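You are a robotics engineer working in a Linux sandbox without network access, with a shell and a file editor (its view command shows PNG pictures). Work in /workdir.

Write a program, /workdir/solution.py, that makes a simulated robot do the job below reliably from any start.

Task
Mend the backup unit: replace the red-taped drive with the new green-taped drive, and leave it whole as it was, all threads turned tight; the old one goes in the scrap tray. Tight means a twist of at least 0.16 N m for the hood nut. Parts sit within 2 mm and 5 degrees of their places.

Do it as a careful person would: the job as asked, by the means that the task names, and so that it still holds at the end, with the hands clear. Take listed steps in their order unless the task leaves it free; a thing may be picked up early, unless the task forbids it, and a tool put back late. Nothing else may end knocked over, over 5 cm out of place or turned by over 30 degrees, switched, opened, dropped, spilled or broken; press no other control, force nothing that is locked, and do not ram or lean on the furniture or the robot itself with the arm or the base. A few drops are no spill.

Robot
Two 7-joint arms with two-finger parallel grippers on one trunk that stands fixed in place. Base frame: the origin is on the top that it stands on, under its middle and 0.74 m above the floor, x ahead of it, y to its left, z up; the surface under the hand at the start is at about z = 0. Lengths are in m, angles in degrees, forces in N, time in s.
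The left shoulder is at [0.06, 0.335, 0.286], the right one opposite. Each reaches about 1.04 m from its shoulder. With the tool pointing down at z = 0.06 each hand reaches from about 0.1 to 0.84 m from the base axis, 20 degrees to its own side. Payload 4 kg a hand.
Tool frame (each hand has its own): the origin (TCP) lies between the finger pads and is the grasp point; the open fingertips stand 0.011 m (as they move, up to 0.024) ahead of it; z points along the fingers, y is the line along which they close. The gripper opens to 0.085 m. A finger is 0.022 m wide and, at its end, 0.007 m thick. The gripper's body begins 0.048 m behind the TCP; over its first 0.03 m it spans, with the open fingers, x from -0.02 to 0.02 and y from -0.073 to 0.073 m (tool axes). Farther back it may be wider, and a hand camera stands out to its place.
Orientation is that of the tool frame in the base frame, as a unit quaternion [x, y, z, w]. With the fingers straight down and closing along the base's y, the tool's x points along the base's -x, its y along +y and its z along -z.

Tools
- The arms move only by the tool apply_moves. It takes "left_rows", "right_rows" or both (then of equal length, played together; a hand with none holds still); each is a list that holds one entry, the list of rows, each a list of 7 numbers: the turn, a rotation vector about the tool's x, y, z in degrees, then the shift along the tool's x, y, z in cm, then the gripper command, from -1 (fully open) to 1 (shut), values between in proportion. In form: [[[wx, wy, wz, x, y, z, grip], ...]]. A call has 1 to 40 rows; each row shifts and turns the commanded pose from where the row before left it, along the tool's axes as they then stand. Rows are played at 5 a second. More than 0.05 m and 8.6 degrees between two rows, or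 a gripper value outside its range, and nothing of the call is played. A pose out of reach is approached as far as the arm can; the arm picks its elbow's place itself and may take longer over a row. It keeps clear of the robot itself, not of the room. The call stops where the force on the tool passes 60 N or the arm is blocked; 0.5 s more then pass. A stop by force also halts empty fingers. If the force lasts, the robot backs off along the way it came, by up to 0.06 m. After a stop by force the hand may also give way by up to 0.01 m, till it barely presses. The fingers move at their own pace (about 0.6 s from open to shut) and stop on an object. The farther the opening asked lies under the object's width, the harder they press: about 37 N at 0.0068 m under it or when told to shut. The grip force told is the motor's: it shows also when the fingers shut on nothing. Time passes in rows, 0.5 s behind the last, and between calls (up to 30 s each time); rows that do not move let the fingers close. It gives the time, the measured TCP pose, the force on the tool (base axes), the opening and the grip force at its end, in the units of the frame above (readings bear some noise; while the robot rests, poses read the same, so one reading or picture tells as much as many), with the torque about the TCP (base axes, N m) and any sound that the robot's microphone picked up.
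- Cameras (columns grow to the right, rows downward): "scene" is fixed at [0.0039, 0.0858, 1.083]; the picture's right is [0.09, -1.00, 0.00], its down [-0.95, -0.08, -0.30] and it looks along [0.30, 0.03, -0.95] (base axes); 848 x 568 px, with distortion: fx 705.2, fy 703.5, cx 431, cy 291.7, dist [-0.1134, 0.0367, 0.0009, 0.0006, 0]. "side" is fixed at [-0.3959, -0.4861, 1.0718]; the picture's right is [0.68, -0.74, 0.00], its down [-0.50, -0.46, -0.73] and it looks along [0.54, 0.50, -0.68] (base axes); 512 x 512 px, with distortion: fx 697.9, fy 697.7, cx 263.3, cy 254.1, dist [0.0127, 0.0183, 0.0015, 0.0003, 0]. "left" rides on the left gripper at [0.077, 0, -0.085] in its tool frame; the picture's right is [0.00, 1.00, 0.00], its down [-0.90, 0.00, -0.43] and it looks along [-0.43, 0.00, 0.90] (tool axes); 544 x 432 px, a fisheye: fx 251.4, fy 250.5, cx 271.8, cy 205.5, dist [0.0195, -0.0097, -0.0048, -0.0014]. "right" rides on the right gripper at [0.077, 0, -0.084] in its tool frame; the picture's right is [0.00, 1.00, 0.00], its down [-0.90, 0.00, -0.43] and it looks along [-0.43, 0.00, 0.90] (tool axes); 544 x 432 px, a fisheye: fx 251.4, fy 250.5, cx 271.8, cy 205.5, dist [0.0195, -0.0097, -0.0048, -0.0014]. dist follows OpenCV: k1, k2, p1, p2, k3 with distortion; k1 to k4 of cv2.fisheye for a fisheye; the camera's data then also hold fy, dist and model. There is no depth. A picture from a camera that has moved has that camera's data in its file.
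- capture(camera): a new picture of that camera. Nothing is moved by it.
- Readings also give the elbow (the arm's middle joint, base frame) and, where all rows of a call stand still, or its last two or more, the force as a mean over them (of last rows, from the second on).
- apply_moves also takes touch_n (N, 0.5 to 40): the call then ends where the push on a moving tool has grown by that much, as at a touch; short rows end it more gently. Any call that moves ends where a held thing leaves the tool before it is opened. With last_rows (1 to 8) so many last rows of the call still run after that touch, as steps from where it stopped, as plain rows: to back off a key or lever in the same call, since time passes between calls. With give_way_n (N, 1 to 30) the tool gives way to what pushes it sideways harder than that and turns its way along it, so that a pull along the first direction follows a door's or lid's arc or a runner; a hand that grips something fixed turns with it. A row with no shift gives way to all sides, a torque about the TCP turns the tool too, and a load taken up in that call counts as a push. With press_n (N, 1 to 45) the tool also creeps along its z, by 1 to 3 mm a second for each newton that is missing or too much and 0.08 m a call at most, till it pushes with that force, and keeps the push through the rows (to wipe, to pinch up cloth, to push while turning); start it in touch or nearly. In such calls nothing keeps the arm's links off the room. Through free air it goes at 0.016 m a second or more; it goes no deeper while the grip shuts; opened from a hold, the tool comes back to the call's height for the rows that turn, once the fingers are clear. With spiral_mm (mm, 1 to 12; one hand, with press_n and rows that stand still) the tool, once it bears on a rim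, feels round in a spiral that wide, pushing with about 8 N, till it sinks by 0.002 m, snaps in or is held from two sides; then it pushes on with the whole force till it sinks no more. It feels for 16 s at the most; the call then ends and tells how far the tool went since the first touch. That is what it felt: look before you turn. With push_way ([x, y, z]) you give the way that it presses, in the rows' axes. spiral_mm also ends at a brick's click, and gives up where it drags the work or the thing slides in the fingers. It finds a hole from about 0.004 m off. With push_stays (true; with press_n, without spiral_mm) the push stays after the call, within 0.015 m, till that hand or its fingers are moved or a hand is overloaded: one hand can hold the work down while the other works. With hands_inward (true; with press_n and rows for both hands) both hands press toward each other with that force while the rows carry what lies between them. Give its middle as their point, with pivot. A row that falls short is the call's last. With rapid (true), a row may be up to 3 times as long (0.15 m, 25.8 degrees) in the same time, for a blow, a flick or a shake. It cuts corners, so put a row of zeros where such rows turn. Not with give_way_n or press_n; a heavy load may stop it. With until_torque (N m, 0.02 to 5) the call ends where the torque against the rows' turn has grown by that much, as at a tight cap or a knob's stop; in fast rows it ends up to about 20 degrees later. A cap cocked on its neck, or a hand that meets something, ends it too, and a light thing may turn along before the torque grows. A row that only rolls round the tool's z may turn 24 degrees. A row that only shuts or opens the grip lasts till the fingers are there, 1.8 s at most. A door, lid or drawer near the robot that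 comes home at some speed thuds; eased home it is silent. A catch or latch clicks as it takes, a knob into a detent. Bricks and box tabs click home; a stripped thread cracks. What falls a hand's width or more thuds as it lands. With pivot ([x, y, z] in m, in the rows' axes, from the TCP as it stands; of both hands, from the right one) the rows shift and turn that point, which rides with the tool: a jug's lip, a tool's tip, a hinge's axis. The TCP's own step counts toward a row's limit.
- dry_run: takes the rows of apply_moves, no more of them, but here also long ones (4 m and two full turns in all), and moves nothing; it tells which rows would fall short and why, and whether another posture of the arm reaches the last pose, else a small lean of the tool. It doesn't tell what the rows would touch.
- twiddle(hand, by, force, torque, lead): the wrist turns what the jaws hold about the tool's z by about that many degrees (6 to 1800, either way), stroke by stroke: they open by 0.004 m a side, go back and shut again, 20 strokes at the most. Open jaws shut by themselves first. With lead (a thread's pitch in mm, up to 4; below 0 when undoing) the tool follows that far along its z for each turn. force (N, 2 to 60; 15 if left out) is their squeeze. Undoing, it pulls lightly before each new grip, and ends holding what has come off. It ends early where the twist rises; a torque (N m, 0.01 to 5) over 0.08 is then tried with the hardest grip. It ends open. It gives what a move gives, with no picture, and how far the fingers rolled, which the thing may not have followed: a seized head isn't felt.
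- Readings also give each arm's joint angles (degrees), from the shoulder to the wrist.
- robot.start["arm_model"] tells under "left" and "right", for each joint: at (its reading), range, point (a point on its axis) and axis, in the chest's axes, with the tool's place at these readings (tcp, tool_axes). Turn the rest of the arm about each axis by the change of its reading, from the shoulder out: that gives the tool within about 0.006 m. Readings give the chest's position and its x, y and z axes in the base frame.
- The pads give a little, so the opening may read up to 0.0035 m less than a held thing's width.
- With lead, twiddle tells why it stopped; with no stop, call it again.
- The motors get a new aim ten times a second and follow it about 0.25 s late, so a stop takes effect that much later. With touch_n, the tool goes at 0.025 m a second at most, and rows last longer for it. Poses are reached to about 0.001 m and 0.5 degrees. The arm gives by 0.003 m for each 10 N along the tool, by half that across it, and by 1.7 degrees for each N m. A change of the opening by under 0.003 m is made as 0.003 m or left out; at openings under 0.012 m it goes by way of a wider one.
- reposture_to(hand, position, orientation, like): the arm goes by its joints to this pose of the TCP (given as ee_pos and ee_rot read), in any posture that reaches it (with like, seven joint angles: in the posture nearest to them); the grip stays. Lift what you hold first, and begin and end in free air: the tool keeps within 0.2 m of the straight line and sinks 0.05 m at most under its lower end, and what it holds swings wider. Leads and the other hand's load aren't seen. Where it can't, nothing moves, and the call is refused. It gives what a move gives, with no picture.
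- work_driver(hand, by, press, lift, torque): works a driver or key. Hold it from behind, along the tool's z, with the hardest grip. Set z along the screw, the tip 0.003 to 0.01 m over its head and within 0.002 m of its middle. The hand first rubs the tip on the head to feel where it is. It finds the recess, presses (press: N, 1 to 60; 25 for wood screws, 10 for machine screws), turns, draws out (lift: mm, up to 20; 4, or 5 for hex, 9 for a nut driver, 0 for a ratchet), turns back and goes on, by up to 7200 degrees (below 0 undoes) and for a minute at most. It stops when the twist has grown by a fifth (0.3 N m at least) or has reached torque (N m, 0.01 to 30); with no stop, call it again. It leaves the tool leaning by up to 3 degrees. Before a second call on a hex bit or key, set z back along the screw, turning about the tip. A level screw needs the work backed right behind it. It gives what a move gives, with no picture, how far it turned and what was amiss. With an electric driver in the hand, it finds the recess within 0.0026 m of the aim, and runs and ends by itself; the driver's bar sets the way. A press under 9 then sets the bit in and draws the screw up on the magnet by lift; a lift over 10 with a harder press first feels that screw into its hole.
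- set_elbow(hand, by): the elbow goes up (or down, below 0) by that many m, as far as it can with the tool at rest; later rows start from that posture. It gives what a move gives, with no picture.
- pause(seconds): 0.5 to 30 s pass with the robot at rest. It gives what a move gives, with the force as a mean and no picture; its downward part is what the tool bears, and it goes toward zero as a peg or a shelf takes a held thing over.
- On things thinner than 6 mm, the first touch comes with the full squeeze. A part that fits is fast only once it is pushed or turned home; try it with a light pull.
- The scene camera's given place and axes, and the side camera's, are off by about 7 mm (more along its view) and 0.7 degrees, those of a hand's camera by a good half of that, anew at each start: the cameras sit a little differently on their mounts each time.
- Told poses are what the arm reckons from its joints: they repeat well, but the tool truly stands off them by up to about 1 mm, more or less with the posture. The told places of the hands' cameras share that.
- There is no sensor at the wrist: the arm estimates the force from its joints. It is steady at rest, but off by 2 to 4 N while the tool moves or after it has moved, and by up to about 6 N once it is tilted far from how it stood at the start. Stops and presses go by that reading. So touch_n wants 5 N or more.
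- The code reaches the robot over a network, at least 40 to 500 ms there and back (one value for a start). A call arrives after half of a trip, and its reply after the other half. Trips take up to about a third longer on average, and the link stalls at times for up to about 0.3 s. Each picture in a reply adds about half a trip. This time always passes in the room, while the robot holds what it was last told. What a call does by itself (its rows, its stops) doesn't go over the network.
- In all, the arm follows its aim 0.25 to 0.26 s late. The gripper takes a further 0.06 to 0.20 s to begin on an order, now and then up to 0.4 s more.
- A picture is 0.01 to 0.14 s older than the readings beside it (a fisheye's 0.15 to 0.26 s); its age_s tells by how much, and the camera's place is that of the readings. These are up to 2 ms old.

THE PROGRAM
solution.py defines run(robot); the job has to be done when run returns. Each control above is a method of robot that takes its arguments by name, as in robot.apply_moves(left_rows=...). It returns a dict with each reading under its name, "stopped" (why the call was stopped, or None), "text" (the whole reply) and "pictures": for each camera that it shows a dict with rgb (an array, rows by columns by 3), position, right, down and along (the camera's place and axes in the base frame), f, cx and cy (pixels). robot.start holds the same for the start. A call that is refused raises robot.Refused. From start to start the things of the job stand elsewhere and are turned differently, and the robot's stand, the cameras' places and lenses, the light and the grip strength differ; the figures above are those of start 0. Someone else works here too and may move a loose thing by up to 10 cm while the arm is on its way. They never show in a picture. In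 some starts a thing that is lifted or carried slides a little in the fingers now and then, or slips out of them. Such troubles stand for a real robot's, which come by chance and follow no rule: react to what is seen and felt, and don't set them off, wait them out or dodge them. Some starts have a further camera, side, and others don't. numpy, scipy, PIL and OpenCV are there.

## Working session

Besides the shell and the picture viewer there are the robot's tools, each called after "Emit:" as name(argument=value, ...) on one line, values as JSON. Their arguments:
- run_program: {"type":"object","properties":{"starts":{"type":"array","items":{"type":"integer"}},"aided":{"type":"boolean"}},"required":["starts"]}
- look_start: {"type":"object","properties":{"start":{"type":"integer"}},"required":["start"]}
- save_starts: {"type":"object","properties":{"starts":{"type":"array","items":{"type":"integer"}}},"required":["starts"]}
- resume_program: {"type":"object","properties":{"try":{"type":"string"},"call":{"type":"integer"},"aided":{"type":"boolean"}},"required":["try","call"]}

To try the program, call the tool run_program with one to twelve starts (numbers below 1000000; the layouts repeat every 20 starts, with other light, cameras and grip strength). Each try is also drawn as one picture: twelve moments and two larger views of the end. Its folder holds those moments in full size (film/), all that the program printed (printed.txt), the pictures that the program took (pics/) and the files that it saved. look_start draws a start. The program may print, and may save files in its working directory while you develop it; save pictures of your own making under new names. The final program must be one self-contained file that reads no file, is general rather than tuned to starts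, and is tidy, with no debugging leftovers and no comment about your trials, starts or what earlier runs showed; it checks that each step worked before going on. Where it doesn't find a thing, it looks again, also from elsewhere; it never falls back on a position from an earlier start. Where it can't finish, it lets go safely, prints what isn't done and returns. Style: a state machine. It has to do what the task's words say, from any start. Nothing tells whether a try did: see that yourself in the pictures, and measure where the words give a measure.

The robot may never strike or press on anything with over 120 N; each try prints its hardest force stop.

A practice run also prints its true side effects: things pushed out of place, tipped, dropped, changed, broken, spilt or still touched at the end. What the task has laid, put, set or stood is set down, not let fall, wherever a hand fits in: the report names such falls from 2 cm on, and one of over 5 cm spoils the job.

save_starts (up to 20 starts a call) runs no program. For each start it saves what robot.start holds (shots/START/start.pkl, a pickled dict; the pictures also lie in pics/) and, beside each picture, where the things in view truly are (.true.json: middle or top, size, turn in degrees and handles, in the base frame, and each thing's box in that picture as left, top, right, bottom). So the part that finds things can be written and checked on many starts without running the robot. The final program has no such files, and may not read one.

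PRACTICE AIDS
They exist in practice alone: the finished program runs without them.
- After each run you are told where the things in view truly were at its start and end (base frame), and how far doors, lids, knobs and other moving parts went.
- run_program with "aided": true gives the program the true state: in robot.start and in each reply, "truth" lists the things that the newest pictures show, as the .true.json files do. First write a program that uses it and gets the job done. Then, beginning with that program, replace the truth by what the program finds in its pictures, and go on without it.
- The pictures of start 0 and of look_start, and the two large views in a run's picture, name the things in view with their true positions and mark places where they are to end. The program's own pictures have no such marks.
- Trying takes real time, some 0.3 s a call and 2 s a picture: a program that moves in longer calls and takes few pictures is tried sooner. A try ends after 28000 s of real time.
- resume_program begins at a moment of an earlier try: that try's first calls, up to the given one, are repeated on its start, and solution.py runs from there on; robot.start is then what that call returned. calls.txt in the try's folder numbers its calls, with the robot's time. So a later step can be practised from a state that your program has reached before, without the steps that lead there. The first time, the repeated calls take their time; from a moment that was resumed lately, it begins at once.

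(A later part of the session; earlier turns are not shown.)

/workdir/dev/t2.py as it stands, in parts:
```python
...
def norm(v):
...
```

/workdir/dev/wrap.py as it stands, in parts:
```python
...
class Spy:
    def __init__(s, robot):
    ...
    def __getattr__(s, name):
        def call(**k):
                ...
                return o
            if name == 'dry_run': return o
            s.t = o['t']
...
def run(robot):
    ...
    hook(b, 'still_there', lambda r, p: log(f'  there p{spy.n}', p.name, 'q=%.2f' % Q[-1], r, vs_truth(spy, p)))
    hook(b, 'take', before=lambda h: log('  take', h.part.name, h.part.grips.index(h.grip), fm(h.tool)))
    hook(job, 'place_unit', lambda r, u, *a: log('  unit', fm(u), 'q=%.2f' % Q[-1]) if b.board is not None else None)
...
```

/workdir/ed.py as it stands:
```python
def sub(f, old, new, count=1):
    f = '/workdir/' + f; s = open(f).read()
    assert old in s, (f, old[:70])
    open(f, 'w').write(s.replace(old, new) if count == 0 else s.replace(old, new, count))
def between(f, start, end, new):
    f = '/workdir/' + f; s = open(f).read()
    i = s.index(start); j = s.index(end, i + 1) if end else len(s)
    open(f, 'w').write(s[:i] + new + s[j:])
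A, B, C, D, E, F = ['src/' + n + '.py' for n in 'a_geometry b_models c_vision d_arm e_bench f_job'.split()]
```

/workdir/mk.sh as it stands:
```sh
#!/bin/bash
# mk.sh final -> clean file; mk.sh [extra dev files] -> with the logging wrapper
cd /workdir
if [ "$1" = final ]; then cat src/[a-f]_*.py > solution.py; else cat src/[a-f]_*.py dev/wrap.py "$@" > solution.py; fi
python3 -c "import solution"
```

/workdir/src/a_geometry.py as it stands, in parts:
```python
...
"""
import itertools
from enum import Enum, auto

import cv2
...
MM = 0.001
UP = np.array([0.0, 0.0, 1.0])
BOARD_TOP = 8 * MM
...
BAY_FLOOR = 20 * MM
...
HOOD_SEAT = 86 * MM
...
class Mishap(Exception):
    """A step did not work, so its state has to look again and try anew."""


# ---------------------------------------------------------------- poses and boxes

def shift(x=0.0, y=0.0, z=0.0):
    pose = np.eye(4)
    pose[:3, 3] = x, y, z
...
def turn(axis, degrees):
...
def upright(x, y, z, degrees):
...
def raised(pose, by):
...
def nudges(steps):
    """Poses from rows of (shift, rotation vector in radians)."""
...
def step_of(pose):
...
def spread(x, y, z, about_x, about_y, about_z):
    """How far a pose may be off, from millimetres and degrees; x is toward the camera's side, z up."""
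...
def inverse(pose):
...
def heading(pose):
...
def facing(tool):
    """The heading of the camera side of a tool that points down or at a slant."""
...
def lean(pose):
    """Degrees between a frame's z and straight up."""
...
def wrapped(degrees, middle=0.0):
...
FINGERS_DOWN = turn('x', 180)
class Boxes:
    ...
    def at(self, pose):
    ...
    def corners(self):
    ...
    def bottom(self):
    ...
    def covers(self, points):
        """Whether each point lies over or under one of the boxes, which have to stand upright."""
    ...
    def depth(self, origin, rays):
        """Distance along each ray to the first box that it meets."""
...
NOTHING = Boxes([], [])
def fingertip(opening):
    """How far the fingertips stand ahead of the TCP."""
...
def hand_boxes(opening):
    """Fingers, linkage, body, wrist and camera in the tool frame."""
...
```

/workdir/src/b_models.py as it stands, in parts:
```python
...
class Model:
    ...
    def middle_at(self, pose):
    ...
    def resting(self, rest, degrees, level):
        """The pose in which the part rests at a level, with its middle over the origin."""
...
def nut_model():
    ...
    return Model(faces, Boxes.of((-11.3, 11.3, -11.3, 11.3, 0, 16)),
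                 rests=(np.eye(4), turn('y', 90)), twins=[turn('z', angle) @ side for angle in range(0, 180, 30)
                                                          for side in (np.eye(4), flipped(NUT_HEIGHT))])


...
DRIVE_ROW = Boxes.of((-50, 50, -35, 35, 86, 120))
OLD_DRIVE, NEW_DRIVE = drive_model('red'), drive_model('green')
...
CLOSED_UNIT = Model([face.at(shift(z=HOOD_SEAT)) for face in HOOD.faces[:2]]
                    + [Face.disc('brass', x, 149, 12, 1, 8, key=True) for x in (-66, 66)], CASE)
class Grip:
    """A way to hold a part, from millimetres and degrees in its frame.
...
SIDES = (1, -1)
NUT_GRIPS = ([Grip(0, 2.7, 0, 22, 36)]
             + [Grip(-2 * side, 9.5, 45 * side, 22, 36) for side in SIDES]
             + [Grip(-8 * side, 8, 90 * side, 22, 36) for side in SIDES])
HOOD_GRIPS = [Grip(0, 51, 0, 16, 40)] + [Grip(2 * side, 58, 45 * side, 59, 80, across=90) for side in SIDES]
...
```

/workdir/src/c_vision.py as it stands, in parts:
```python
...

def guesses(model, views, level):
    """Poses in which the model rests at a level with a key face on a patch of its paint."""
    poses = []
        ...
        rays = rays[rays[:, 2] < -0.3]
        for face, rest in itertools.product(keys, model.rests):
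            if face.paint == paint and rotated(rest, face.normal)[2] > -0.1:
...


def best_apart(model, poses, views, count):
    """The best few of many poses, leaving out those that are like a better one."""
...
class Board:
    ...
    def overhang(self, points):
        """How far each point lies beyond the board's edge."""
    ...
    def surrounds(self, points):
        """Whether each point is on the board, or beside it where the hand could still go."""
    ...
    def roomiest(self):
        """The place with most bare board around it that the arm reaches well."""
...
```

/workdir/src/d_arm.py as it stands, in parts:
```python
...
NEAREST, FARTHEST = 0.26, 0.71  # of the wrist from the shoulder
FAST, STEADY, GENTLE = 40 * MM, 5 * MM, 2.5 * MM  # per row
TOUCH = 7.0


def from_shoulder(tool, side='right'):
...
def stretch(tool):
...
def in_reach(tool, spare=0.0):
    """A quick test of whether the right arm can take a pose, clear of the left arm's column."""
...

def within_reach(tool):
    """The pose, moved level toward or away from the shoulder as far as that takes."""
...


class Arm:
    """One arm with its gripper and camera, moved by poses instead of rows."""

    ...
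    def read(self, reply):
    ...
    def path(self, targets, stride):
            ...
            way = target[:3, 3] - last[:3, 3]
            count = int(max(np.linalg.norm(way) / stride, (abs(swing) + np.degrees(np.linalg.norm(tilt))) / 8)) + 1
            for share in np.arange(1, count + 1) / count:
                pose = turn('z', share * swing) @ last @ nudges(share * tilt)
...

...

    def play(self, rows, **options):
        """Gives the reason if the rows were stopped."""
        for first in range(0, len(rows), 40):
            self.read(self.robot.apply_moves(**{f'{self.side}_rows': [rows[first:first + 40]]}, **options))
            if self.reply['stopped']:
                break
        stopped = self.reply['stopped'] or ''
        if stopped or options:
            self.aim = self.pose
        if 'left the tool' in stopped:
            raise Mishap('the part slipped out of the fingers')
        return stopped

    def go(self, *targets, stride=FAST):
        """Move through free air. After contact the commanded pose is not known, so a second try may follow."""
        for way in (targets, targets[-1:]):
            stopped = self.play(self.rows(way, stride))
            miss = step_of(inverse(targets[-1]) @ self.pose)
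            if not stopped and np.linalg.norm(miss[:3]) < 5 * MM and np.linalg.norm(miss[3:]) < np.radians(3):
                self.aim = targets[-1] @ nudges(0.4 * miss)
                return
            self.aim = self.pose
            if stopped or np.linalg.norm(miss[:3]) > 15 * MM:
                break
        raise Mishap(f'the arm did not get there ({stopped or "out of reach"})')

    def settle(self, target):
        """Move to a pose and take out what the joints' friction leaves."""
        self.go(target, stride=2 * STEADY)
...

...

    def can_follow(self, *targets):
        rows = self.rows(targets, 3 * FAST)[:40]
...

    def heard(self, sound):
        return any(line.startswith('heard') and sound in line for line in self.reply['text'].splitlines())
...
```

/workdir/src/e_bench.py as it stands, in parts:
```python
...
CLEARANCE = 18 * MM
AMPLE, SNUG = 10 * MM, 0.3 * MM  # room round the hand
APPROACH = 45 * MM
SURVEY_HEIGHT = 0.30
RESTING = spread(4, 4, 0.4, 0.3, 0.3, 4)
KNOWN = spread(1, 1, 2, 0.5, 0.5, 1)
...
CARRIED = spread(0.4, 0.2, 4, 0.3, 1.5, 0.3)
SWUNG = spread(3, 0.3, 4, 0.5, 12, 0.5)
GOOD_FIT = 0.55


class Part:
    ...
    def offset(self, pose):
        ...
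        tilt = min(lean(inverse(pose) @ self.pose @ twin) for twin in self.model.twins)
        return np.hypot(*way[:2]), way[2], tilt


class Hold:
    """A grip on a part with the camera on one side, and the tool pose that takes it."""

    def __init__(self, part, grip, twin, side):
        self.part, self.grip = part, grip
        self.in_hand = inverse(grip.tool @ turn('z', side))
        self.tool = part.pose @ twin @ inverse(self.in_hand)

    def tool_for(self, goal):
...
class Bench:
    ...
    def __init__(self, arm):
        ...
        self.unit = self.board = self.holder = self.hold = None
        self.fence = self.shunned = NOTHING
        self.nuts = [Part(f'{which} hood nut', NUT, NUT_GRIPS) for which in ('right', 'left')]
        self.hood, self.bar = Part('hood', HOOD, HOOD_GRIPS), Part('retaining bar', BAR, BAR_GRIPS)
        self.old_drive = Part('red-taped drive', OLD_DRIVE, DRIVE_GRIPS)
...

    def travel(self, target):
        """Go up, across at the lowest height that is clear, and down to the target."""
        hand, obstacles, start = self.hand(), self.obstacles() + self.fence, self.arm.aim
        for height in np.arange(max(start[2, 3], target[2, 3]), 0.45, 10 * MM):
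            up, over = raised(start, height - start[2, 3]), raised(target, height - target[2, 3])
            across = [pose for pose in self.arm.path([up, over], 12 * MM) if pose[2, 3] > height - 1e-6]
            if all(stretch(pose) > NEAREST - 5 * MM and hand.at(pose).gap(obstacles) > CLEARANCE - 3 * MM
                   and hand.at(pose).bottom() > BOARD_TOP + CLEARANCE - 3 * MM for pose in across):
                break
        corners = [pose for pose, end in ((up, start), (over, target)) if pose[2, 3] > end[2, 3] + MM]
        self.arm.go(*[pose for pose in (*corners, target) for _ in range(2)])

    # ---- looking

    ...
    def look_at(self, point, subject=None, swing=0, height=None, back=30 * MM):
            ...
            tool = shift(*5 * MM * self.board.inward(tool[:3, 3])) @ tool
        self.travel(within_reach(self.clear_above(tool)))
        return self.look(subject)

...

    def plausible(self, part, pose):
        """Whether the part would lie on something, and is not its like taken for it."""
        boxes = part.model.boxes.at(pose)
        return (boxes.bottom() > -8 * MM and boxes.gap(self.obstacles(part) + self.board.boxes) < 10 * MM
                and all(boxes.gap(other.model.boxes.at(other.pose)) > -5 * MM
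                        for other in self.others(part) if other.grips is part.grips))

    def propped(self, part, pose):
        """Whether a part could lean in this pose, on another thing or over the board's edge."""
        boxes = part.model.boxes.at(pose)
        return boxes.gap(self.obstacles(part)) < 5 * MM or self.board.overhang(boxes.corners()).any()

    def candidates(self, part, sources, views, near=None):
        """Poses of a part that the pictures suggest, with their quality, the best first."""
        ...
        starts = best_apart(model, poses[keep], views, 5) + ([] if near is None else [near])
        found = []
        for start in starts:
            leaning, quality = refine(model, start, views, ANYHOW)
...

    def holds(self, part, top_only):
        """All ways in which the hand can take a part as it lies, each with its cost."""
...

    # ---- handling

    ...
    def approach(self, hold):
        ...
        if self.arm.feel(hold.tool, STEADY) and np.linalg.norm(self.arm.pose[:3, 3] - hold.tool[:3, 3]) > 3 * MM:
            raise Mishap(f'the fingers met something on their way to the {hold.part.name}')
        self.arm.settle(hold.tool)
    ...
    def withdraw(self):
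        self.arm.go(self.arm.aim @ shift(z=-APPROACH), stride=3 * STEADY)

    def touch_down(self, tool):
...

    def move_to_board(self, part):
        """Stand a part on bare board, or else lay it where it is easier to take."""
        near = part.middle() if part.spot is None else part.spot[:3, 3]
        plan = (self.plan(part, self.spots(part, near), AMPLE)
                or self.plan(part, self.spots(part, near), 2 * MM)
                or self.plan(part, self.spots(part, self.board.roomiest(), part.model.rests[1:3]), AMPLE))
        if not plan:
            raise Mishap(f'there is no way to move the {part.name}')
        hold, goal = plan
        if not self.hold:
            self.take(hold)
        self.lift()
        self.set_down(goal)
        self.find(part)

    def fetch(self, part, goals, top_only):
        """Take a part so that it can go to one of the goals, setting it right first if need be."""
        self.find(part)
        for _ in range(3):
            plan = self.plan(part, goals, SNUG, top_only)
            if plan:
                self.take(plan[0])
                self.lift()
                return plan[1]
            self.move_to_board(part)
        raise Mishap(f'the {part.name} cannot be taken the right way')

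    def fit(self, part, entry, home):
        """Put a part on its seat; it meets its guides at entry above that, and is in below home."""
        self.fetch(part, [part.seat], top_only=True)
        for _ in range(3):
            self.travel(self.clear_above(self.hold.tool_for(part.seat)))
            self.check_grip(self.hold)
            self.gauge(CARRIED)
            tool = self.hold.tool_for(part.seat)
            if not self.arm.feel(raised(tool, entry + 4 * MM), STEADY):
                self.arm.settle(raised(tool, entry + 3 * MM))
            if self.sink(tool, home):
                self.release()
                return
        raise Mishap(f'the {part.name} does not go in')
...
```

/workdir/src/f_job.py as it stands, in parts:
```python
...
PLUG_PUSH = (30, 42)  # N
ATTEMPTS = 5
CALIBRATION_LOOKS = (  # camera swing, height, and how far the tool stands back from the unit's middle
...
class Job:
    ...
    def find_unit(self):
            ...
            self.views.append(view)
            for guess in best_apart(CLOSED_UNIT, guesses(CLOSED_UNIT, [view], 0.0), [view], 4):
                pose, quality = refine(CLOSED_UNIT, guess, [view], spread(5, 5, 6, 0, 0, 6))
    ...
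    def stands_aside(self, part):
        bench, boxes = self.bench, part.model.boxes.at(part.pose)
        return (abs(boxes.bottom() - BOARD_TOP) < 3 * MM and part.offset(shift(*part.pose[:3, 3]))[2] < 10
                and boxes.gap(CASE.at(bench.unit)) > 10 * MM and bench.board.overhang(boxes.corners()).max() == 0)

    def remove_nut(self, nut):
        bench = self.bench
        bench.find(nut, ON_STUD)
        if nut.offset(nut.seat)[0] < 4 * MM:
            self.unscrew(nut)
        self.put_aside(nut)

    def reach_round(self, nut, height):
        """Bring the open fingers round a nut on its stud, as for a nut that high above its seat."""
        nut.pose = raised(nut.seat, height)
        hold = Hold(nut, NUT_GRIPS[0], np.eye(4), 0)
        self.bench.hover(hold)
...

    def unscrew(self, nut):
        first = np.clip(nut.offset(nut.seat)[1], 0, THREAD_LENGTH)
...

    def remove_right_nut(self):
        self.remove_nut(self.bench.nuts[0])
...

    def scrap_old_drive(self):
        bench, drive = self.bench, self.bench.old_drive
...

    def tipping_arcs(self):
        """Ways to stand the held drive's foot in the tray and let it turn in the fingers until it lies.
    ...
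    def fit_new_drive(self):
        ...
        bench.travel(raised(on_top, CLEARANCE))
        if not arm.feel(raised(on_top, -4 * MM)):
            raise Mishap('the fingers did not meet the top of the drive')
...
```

```bash
cd /workdir && rm -rf src_021 && cp -r src src_021 && cat > e1.py <<'E'
from ed import *
# ---- geometry
sub(A, "import itertools\nfrom enum", "import itertools\nfrom contextlib import suppress\nfrom enum")
sub(A, '''try anew."""

''', '''try anew."""


class OutOfReach(Mishap):
    """The arm stopped short of a pose that it cannot take."""

''')
# ---- models
sub(B, "range(0, 180, 30)", "range(0, 180, 15)")
sub(B, "             + [Grip(-2 * side, 9.5, 45 * side, 22, 36) for side in SIDES]\n",
       "             + [Grip(-2 * side, z, pitch * side, 22, 36) for z, pitch in ((6, 20), (9.5, 45)) for side in SIDES]\n")
# ---- arm
between(D, "def within_reach(tool):", "class Arm:", '''def within_reach(tool, spare=10 * MM):
    """The pose, moved level toward or away from the shoulder as far as that takes."""
    way = from_shoulder(tool)
    span = np.clip(stretch(tool), NEAREST + spare, FARTHEST - spare)
    level = np.sqrt(max(span ** 2 - way[2] ** 2, 0.01))
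    return shift(*way[:2] * (level / np.linalg.norm(way[:2]) - 1)) @ tool


def column(foot, height):
    """Poses from one straight up to a height, drawn in where the arm could not follow."""
    rise = max(height - foot[2, 3], 0.0)
    return [within_reach(raised(foot, by), -5 * MM) for by in np.linspace(0, rise, int(rise / FAST) + 2)[1:]]


''')
sub(D, """            count = int(max(np.linalg.norm(way) / stride, (abs(swing) + np.degrees(np.linalg.norm(tilt))) / 8)) + 1
""", """            angle = abs(swing) + np.degrees(np.linalg.norm(tilt))
            count = int(max(np.linalg.norm(way) / stride, angle / (8 * max(stride / FAST, 1)))) + 1
""")
between(D, "    def play(self, rows", "    def settle(", '''    def play(self, rows, **options):
        """Gives the reason if the rows were stopped."""
        for first in range(0, len(rows), 40):
            self.read(self.robot.apply_moves(**{f'{self.side}_rows': [rows[first:first + 40]]}, **options))
            stopped, short = self.reply['stopped'] or '', 'out of reach' in self.reply['text']
            if stopped or short:
                break
        if stopped or short or options:
            self.aim = self.pose
        if 'left the tool' in stopped:
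            raise Mishap('the part slipped out of the fingers')
        if short:
            raise OutOfReach('the arm does not reach there')
        return stopped

    def go(self, *targets, stride=FAST):
        """Move through free air. After contact the commanded pose is not known, so a second try may follow."""
        for way in (targets, targets[-1:]):
            if self.play(self.rows(way, stride)):
                raise Mishap('the arm was stopped on its way')
            miss = step_of(inverse(targets[-1]) @ self.pose)
            if np.linalg.norm(miss[:3]) < 5 * MM and np.linalg.norm(miss[3:]) < np.radians(3):
                self.aim = targets[-1] @ nudges(0.4 * miss)
                return
            self.aim = self.pose
        raise Mishap('the arm did not get there')

''')
between(D, "    def can_follow(", "    def heard(", '''    def can_reach(self, tool):
        """Whether the arm could come down on a pose from above. Nothing moves."""
        way = [column(pose, 0.2)[-1] for pose in (self.aim, tool)] + [tool @ shift(z=-APPROACH), tool]
        reply = self.robot.dry_run(**{f'{self.side}_rows': [self.rows(way, 4 * FAST)]})
        return 'every row is in reach' in reply['text']

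''')
sub(D, "TOUCH = 7.0\n", "APPROACH = 45 * MM\nTOUCH = 7.0  # N\n")
sub(E, "APPROACH = 45 * MM\n", "DRAG = 25 * MM\n")
# ---- bench
sub(E, '''        return np.hypot(*way[:2]), way[2], tilt
''', '''        return np.hypot(*way[:2]), way[2], tilt

    def tilt(self):
        return self.offset(np.eye(4))[2]
''')
sub(E, '''    def __init__(self, part, grip, twin, side):
        self.part, self.grip = part, grip
        self.in_hand = inverse(grip.tool @ turn('z', side))
        self.tool = part.pose @ twin @ inverse(self.in_hand)
''', '''    def __init__(self, part, pose, grip, side=0):
        self.part, self.grip, self.cost = part, grip, 0.0
        self.in_hand = inverse(grip.tool @ turn('z', side))
        self.tool = self.tool_for(pose)
''')
sub(F, "Hold(nut, NUT_GRIPS[0], np.eye(4), 0)", "Hold(nut, nut.pose, NUT_GRIPS[0])")
sub(E, "        self.fence = self.shunned = NOTHING\n", "        self.fence = self.shunned = NOTHING\n        self.bumps = []\n")
between(E, "    def travel(self, target):", "    # ---- looking", '''    def travel(self, target):
        """Go up, across at the lowest height that is clear, and down to the target."""
        hand, obstacles, start = self.hand(), self.obstacles() + self.fence, self.arm.aim
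        for height in np.arange(max(start[2, 3], target[2, 3]), 0.45, 10 * MM):
            up, down = column(start, height), column(target, height)[::-1]
            across = [pose for pose in self.arm.path([up[-1], down[0]], 12 * MM) if pose[2, 3] > height - 1e-6]
            if all(stretch(pose) > NEAREST - 6 * MM and hand.at(pose).gap(obstacles) > CLEARANCE - 3 * MM
                   and hand.at(pose).bottom() > BOARD_TOP + CLEARANCE - 3 * MM for pose in across):
                break
        self.arm.go(*up, up[-1], down[0], *down, target, target)

''')
sub(E, "        self.travel(within_reach(self.clear_above(tool)))\n",
       "        with suppress(OutOfReach):\n            self.travel(within_reach(self.clear_above(tool)))\n")
between(E, "    def plausible(", "    def propped(", '''    def plausible(self, part, pose):
        """Whether the part would lie on something, and is not its like taken for it."""
        boxes, middle = part.model.boxes.at(pose), part.model.middle_at(pose)
        in_case = middle[2] < HOOD_SEAT and DRIVE_ROW.at(self.unit).covers(middle[None])[0]
        return (boxes.bottom() > -8 * MM and boxes.gap(self.obstacles(part) + self.board.boxes) < 10 * MM
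                and not (in_case and lean(pose) > 20)
                and all(boxes.gap(other.model.boxes.at(other.pose)) > -5 * MM
                        for other in self.others(part) if other.grips is part.grips))

''')
between(E, "    def candidates(", "        found = []\n        for start in starts:", '''    def guesses(self, part, views, stances, near):
        """Rough poses of a part in these stances, on the board or on a ledge."""
        model = part.model
        poses = guesses(model, views, BOARD_TOP, stances)
        for level, boxes in self.ledges(part):
            higher = guesses(model, views, level, stances)
            poses = np.r_[poses, higher[boxes.covers(model.middle_at(higher))]]
        middles = model.middle_at(poses)
        keep = self.board.surrounds(middles)
        for other in self.others(part):
            if other.grips is part.grips:
                keep &= np.linalg.norm(middles - other.middle(), axis=1) > 18 * MM
        if near is not None:
            keep &= np.linalg.norm(middles - model.middle_at(near), axis=1) < 40 * MM
        return poses[keep]

    def candidates(self, part, sources, views, near=None):
        """Poses of a part that the pictures suggest, with their quality, the best first."""
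        model = part.model
        starts = [] if near is None else [near]
        for stances, count in ((model.rests, 5), (LEANS, 3)):
            starts += best_apart(model, self.guesses(part, sources, stances, near), views, count)
''')
sub(E, "SWUNG = spread(3, 0.3, 4, 0.5, 12, 0.5)\n", "SWUNG = spread(3, 0.3, 4, 0.5, 12, 0.5)\nLEANS = [turn(axis, angle) for axis in 'xy' for angle in (-35, 35)]\n")
sub(C, '''def guesses(model, views, level):
    """Poses in which the model rests at a level with a key face on a patch of its paint."""''',
'''def guesses(model, views, level, stances):
    """Poses in which the model stands on a level with a key face on a patch of its paint."""''')
sub(C, "for face, rest in itertools.product(keys, model.rests):", "for face, rest in itertools.product(keys, stances):")
sub(F, "guesses(CLOSED_UNIT, [view], 0.0)", "guesses(CLOSED_UNIT, [view], 0.0, CLOSED_UNIT.rests)")
between(E, "    def holds(self, part, top_only):", "    # ---- handling", '''    def holds(self, part, pose, top_only=False, room=SNUG):
        """The ways in which the hand can take a part that lies in a pose, the easiest first."""
        obstacles, holds = self.obstacles(part), []
        for (rank, grip), twin, side in itertools.product(enumerate(part.grips), part.model.twins, (0, 180)):
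            hold = Hold(part, pose @ twin, grip, side)
            if (top_only and not grip.from_top) or not in_reach(hold.tool) or abs(hold.tool[2, 1]) > 0.6:
                continue
            gap = hold.room(hold.tool, obstacles)
            if gap > room and hold.room(hold.tool, self.board.boxes) > SNUG - MM:
                outside = self.board.overhang(hand_boxes(grip.opening).at(hold.tool).corners()).max()
                hold.cost = (0.05 * rank + abs(wrapped(facing(hold.tool) - 90)) / 180 + 5 * abs(hold.tool[2, 1])
                             + 8 * max(outside - 0.04, 0) - 120 * min(gap, 8 * MM)
                             + sum(np.allclose(hold.tool, bump, atol=0.1) for bump in self.bumps))
                holds.append(hold)
        return sorted(holds, key=lambda hold: hold.cost)

    def moves(self, part, holds, goals, room):
        """Pairs of a hold and a goal that leave the hand room, goal by goal and the easiest hold first."""
        obstacles = self.obstacles(part) + (self.fence if room > SNUG else NOTHING)
        for goal in goals if holds else ():
            for hold in sorted(holds, key=lambda one: one.cost + abs(wrapped(facing(one.tool_for(goal)) - 90)) / 90):
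                tool = hold.tool_for(goal)
                if (in_reach(tool) and in_reach(raised(tool, 50 * MM)) and abs(tool[2, 1]) < 0.1
                        and hold.room(tool, obstacles) > room and hold.room(tool, self.board.boxes) > -MM):
                    yield hold, goal

    def plan(self, part, goals, room, top_only=False):
        """The first hold and goal that the arm can serve, or None."""
        holds = [self.hold] if self.hold else self.holds(part, part.pose, top_only)
        for hold, goal in itertools.islice(self.moves(part, holds, goals, room), 40):
            if (self.hold or self.arm.can_reach(hold.tool)) and self.arm.can_reach(hold.tool_for(goal)):
                return hold, goal
        return None

    def can_stand_up(self, part, pose):
        """Whether a part that lay in this pose could be taken so that the hand can set it upright."""
        return any(lean(hold.tool_for(np.eye(4))) > 125 and in_reach(hold.tool, 20 * MM) and hold.cost < 0.5
                   for hold in self.holds(part, pose, room=5 * MM))

''')
sub(E, '''            raise Mishap(f'the fingers met something on their way''', '''            self.bumps.append(hold.tool)
            raise Mishap(f'the fingers met something on their way''')
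sub(E, "        self.arm.go(self.arm.aim @ shift(z=-APPROACH), stride=3 * STEADY)\n",
       "        with suppress(OutOfReach):\n            self.arm.go(self.arm.aim @ shift(z=-APPROACH), stride=3 * STEADY)\n")
between(E, "    def move_to_board(", "    def fetch(", '''    def move_to_board(self, part):
        """Stand a part on bare board; or else lay it, or drag it, to where it is easier to take."""
        near = part.middle() if part.spot is None else part.spot[:3, 3]
        plan = self.plan(part, self.spots(part, near), AMPLE) or self.plan(part, self.spots(part, near), 2 * MM)
        if not plan and part.tilt() > 45:
            lying = self.spots(part, self.board.roomiest(), part.model.rests[1:3])
            plan = self.plan(part, (spot for spot in lying if self.can_stand_up(part, spot)), 2 * MM)
        if plan:
            if not self.hold:
                self.take(plan[0])
            self.lift()
            self.set_down(plan[1])
        elif self.hold:
            raise Mishap(f'there is no room to set the {part.name} down')
        else:
            self.drag(part)
        self.find(part)

    def drags(self, part):
        """Ways to draw a part along under the shut fingers: (room gained, tool pose, shift)."""
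        boxes, obstacles, hand = part.model.boxes.at(part.pose), self.obstacles(part), hand_boxes(0.0)
        above = part.middle() + UP
        top = above - UP * boxes.depth(above, -UP[None])[0]
        for angle, swing in itertools.product(range(0, 360, 30), (0, -45, 45, -90, 90)):
            way = shift(*DRAG * turn('z', angle)[:3, 0])
            tool = upright(*top + fingertip(0.0) * UP, 90 + swing) @ FINGERS_DOWN
            if all(in_reach(pose) and hand.at(pose).gap(obstacles) > 2 * MM for pose in (tool, way @ tool)):
                moved = boxes.at(raised(way, 8 * MM))
                yield moved.gap(obstacles) - self.board.overhang(moved.corners()).max(), tool, way

    def drag(self, part):
        """Draw a part that the fingers cannot get round a little way into the open."""
        _, tool, way = max(self.drags(part), key=lambda option: option[0], default=(0, None, None))
        if tool is None:
            raise Mishap(f'there is no way to move the {part.name}')
        self.arm.asked_opening = 0.0
        self.travel(raised(tool, APPROACH))
        if self.arm.feel(raised(tool, -8 * MM), STEADY):
            self.arm.play(self.arm.rows([way @ self.arm.aim], GENTLE), press_n=TOUCH)
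            part.pose, part.lost = way @ part.pose, True
        self.withdraw()

''')
# ---- job
sub(F, "ATTEMPTS = 5", "ATTEMPTS = 8")
sub(F, "part.offset(shift(*part.pose[:3, 3]))[2] < 10", "part.tilt() < 10")
sub(F, '''    def remove_nut(self, nut):
        bench = self.bench
        bench.find(nut, ON_STUD)
        if nut.offset(nut.seat)[0] < 4 * MM:
            self.unscrew(nut)
        self.put_aside(nut)
''', '''    def remove_nut(self, nut):
        """Take a nut off. One that has fallen into a narrow place beside the unit can wait there."""
        bench = self.bench
        bench.find(nut, ON_STUD)
        if nut.offset(nut.seat)[0] < 4 * MM:
            self.unscrew(nut)
        if bench.hold or bench.on_unit(nut) or bench.holds(nut, nut.pose):
            self.put_aside(nut)
''')
between(F, "    def unscrew(self, nut):", "    def remove_right_nut(", '''    def pulls_free(self, hold):
        """Try a nut with a light pull."""
        self.arm.open_to(0.0)
        if self.arm.feel(raised(self.arm.aim, 8 * MM)):
            self.arm.open_to(hold.grip.opening)
            return False
        return True

    def unscrew(self, nut):
        first = np.clip(nut.offset(nut.seat)[1], 0, THREAD_LENGTH)
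        hold = self.reach_round(nut, first)
        for turns in range(0, 14, 2):
            risen = min(turns * THREAD_PITCH * MM, THREAD_LENGTH - first)
            may_be_loose = first > 3 * MM or turns >= 8
            if (may_be_loose and self.pulls_free(hold)
                    or 'come off' in self.twist(raised(hold.tool, risen), -720, 2 * FIRM)):
                self.arm.asked_opening = 0.0
                self.bench.check_grip(hold)
                self.arm.open_to(0.0)
                self.bench.gauge(CARRIED)
                return
        raise Mishap(f'the {nut.name} does not come off')

''')
between(F, "    def scrap_old_drive(self):", "    def tipping_arcs(", '''    def find_bay(self):
        """Find the old drive in the open case; its place is the new drive's seat."""
        bench, drive = self.bench, self.bench.old_drive
        self.measure_case()
        bench.search(drive)
        if abs(drive.pose[2, 3] - BAY_FLOOR) > 3 * MM or lean(drive.pose) > 3:
            drive.pose = None
            raise Mishap('the red-taped drive is not seen in its bay')
        quarter_turns = round(wrapped(heading(drive.pose) - heading(bench.unit)) / 90)
        bench.new_drive.seat = upright(*drive.pose[:2, 3], BAY_FLOOR, heading(bench.unit) + 90 * quarter_turns)

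    def scrap_old_drive(self):
        bench, drive = self.bench, self.bench.old_drive
        bench.find(bench.tray)
        if drive.pose is None:
            self.find_bay()
        else:
            bench.find(drive)
        if not self.in_tray():
            self.move_old_drive()
        if not self.in_tray():
            raise Mishap('the red-taped drive does not lie in the tray yet')

    def move_old_drive(self):
        """Bring the old drive into the tray if it can be taken as it lies, else set it right first."""
        bench, drive = self.bench, self.bench.old_drive
        holds = bench.holds(drive, drive.pose, top_only=True) if drive.tilt() < 45 else []
        from_top = next((hold for hold in holds if self.arm.can_reach(hold.tool)), None)
        lying = [self.tray_floor() @ OLD_DRIVE.resting(rest, angle, 0.0)
                 for angle in (0, 180) for rest in OLD_DRIVE.rests[1:3]]
        plan = (from_top, None) if from_top else bench.plan(drive, lying, SNUG)
        if not plan:
            bench.move_to_board(drive)
            return
        bench.take(plan[0])
        bench.lift()
        if from_top:
            self.tip_into_tray()
        else:
            bench.set_down(plan[1])
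        bench.find(bench.tray)
        bench.find(drive, spread(10, 8, 0.5, 0.5, 0.5, 8))

''')
sub(F, "if not arm.feel(raised(on_top, -4 * MM)):", "if not arm.feel(raised(on_top, -7 * MM)):")
E
python3 e1.py && sed -i "s/            if name == 'dry_run': return o/            if name == 'dry_run':\n                if 'every row is in reach' not in o['text']: log('    dry', o['text'][:200].replace('\\\\n', ' '))\n                return o/" dev/wrap.py && sed -i "s/    hook(b, 'take', before/    hook(b, 'drag', before=lambda p: log('  DRAG', p.name))\n    hook(b, 'take', before/" dev/wrap.py && ./mk.sh && python3 dev/t7.py | head -4; grep -n "dry" dev/wrap.py
```

```text
0.24 0 0.2s ['124 -4 h89', '4 180 h89', '155 -116 h89', '60 132 h89']
0.24 0.05 0.3s ['124 -4 h89', '36 180 h89', '155 -116 h89', '92 132 h89']
0.24 0.1 0.3s ['124 -4 h89', '60 180 h89', '155 -116 h89', '116 131 h89']
0.24 0.15 0.3s ['124 -4 h89', '155 -180 h89', '-60 -188 h0', '60 132 h89']
24:            if name == 'dry_run':
25:                if 'every row is in reach' not in o['text']: log('    dry', o['text'][:200].replace('\n', ' '))
```

```bash
cd /workdir && python3 - <<'E'
from ed import *
sub(E, "holds = [self.hold] if self.hold else self.holds(part, part.pose, top_only)\n", "holds = [self.hold] if self.hold else self.holds(part, part.pose, top_only)[:24]\n")
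E
./mk.sh && python3 -m pyflakes solution.py 2>/dev/null | head
```

```text
(no output)
```

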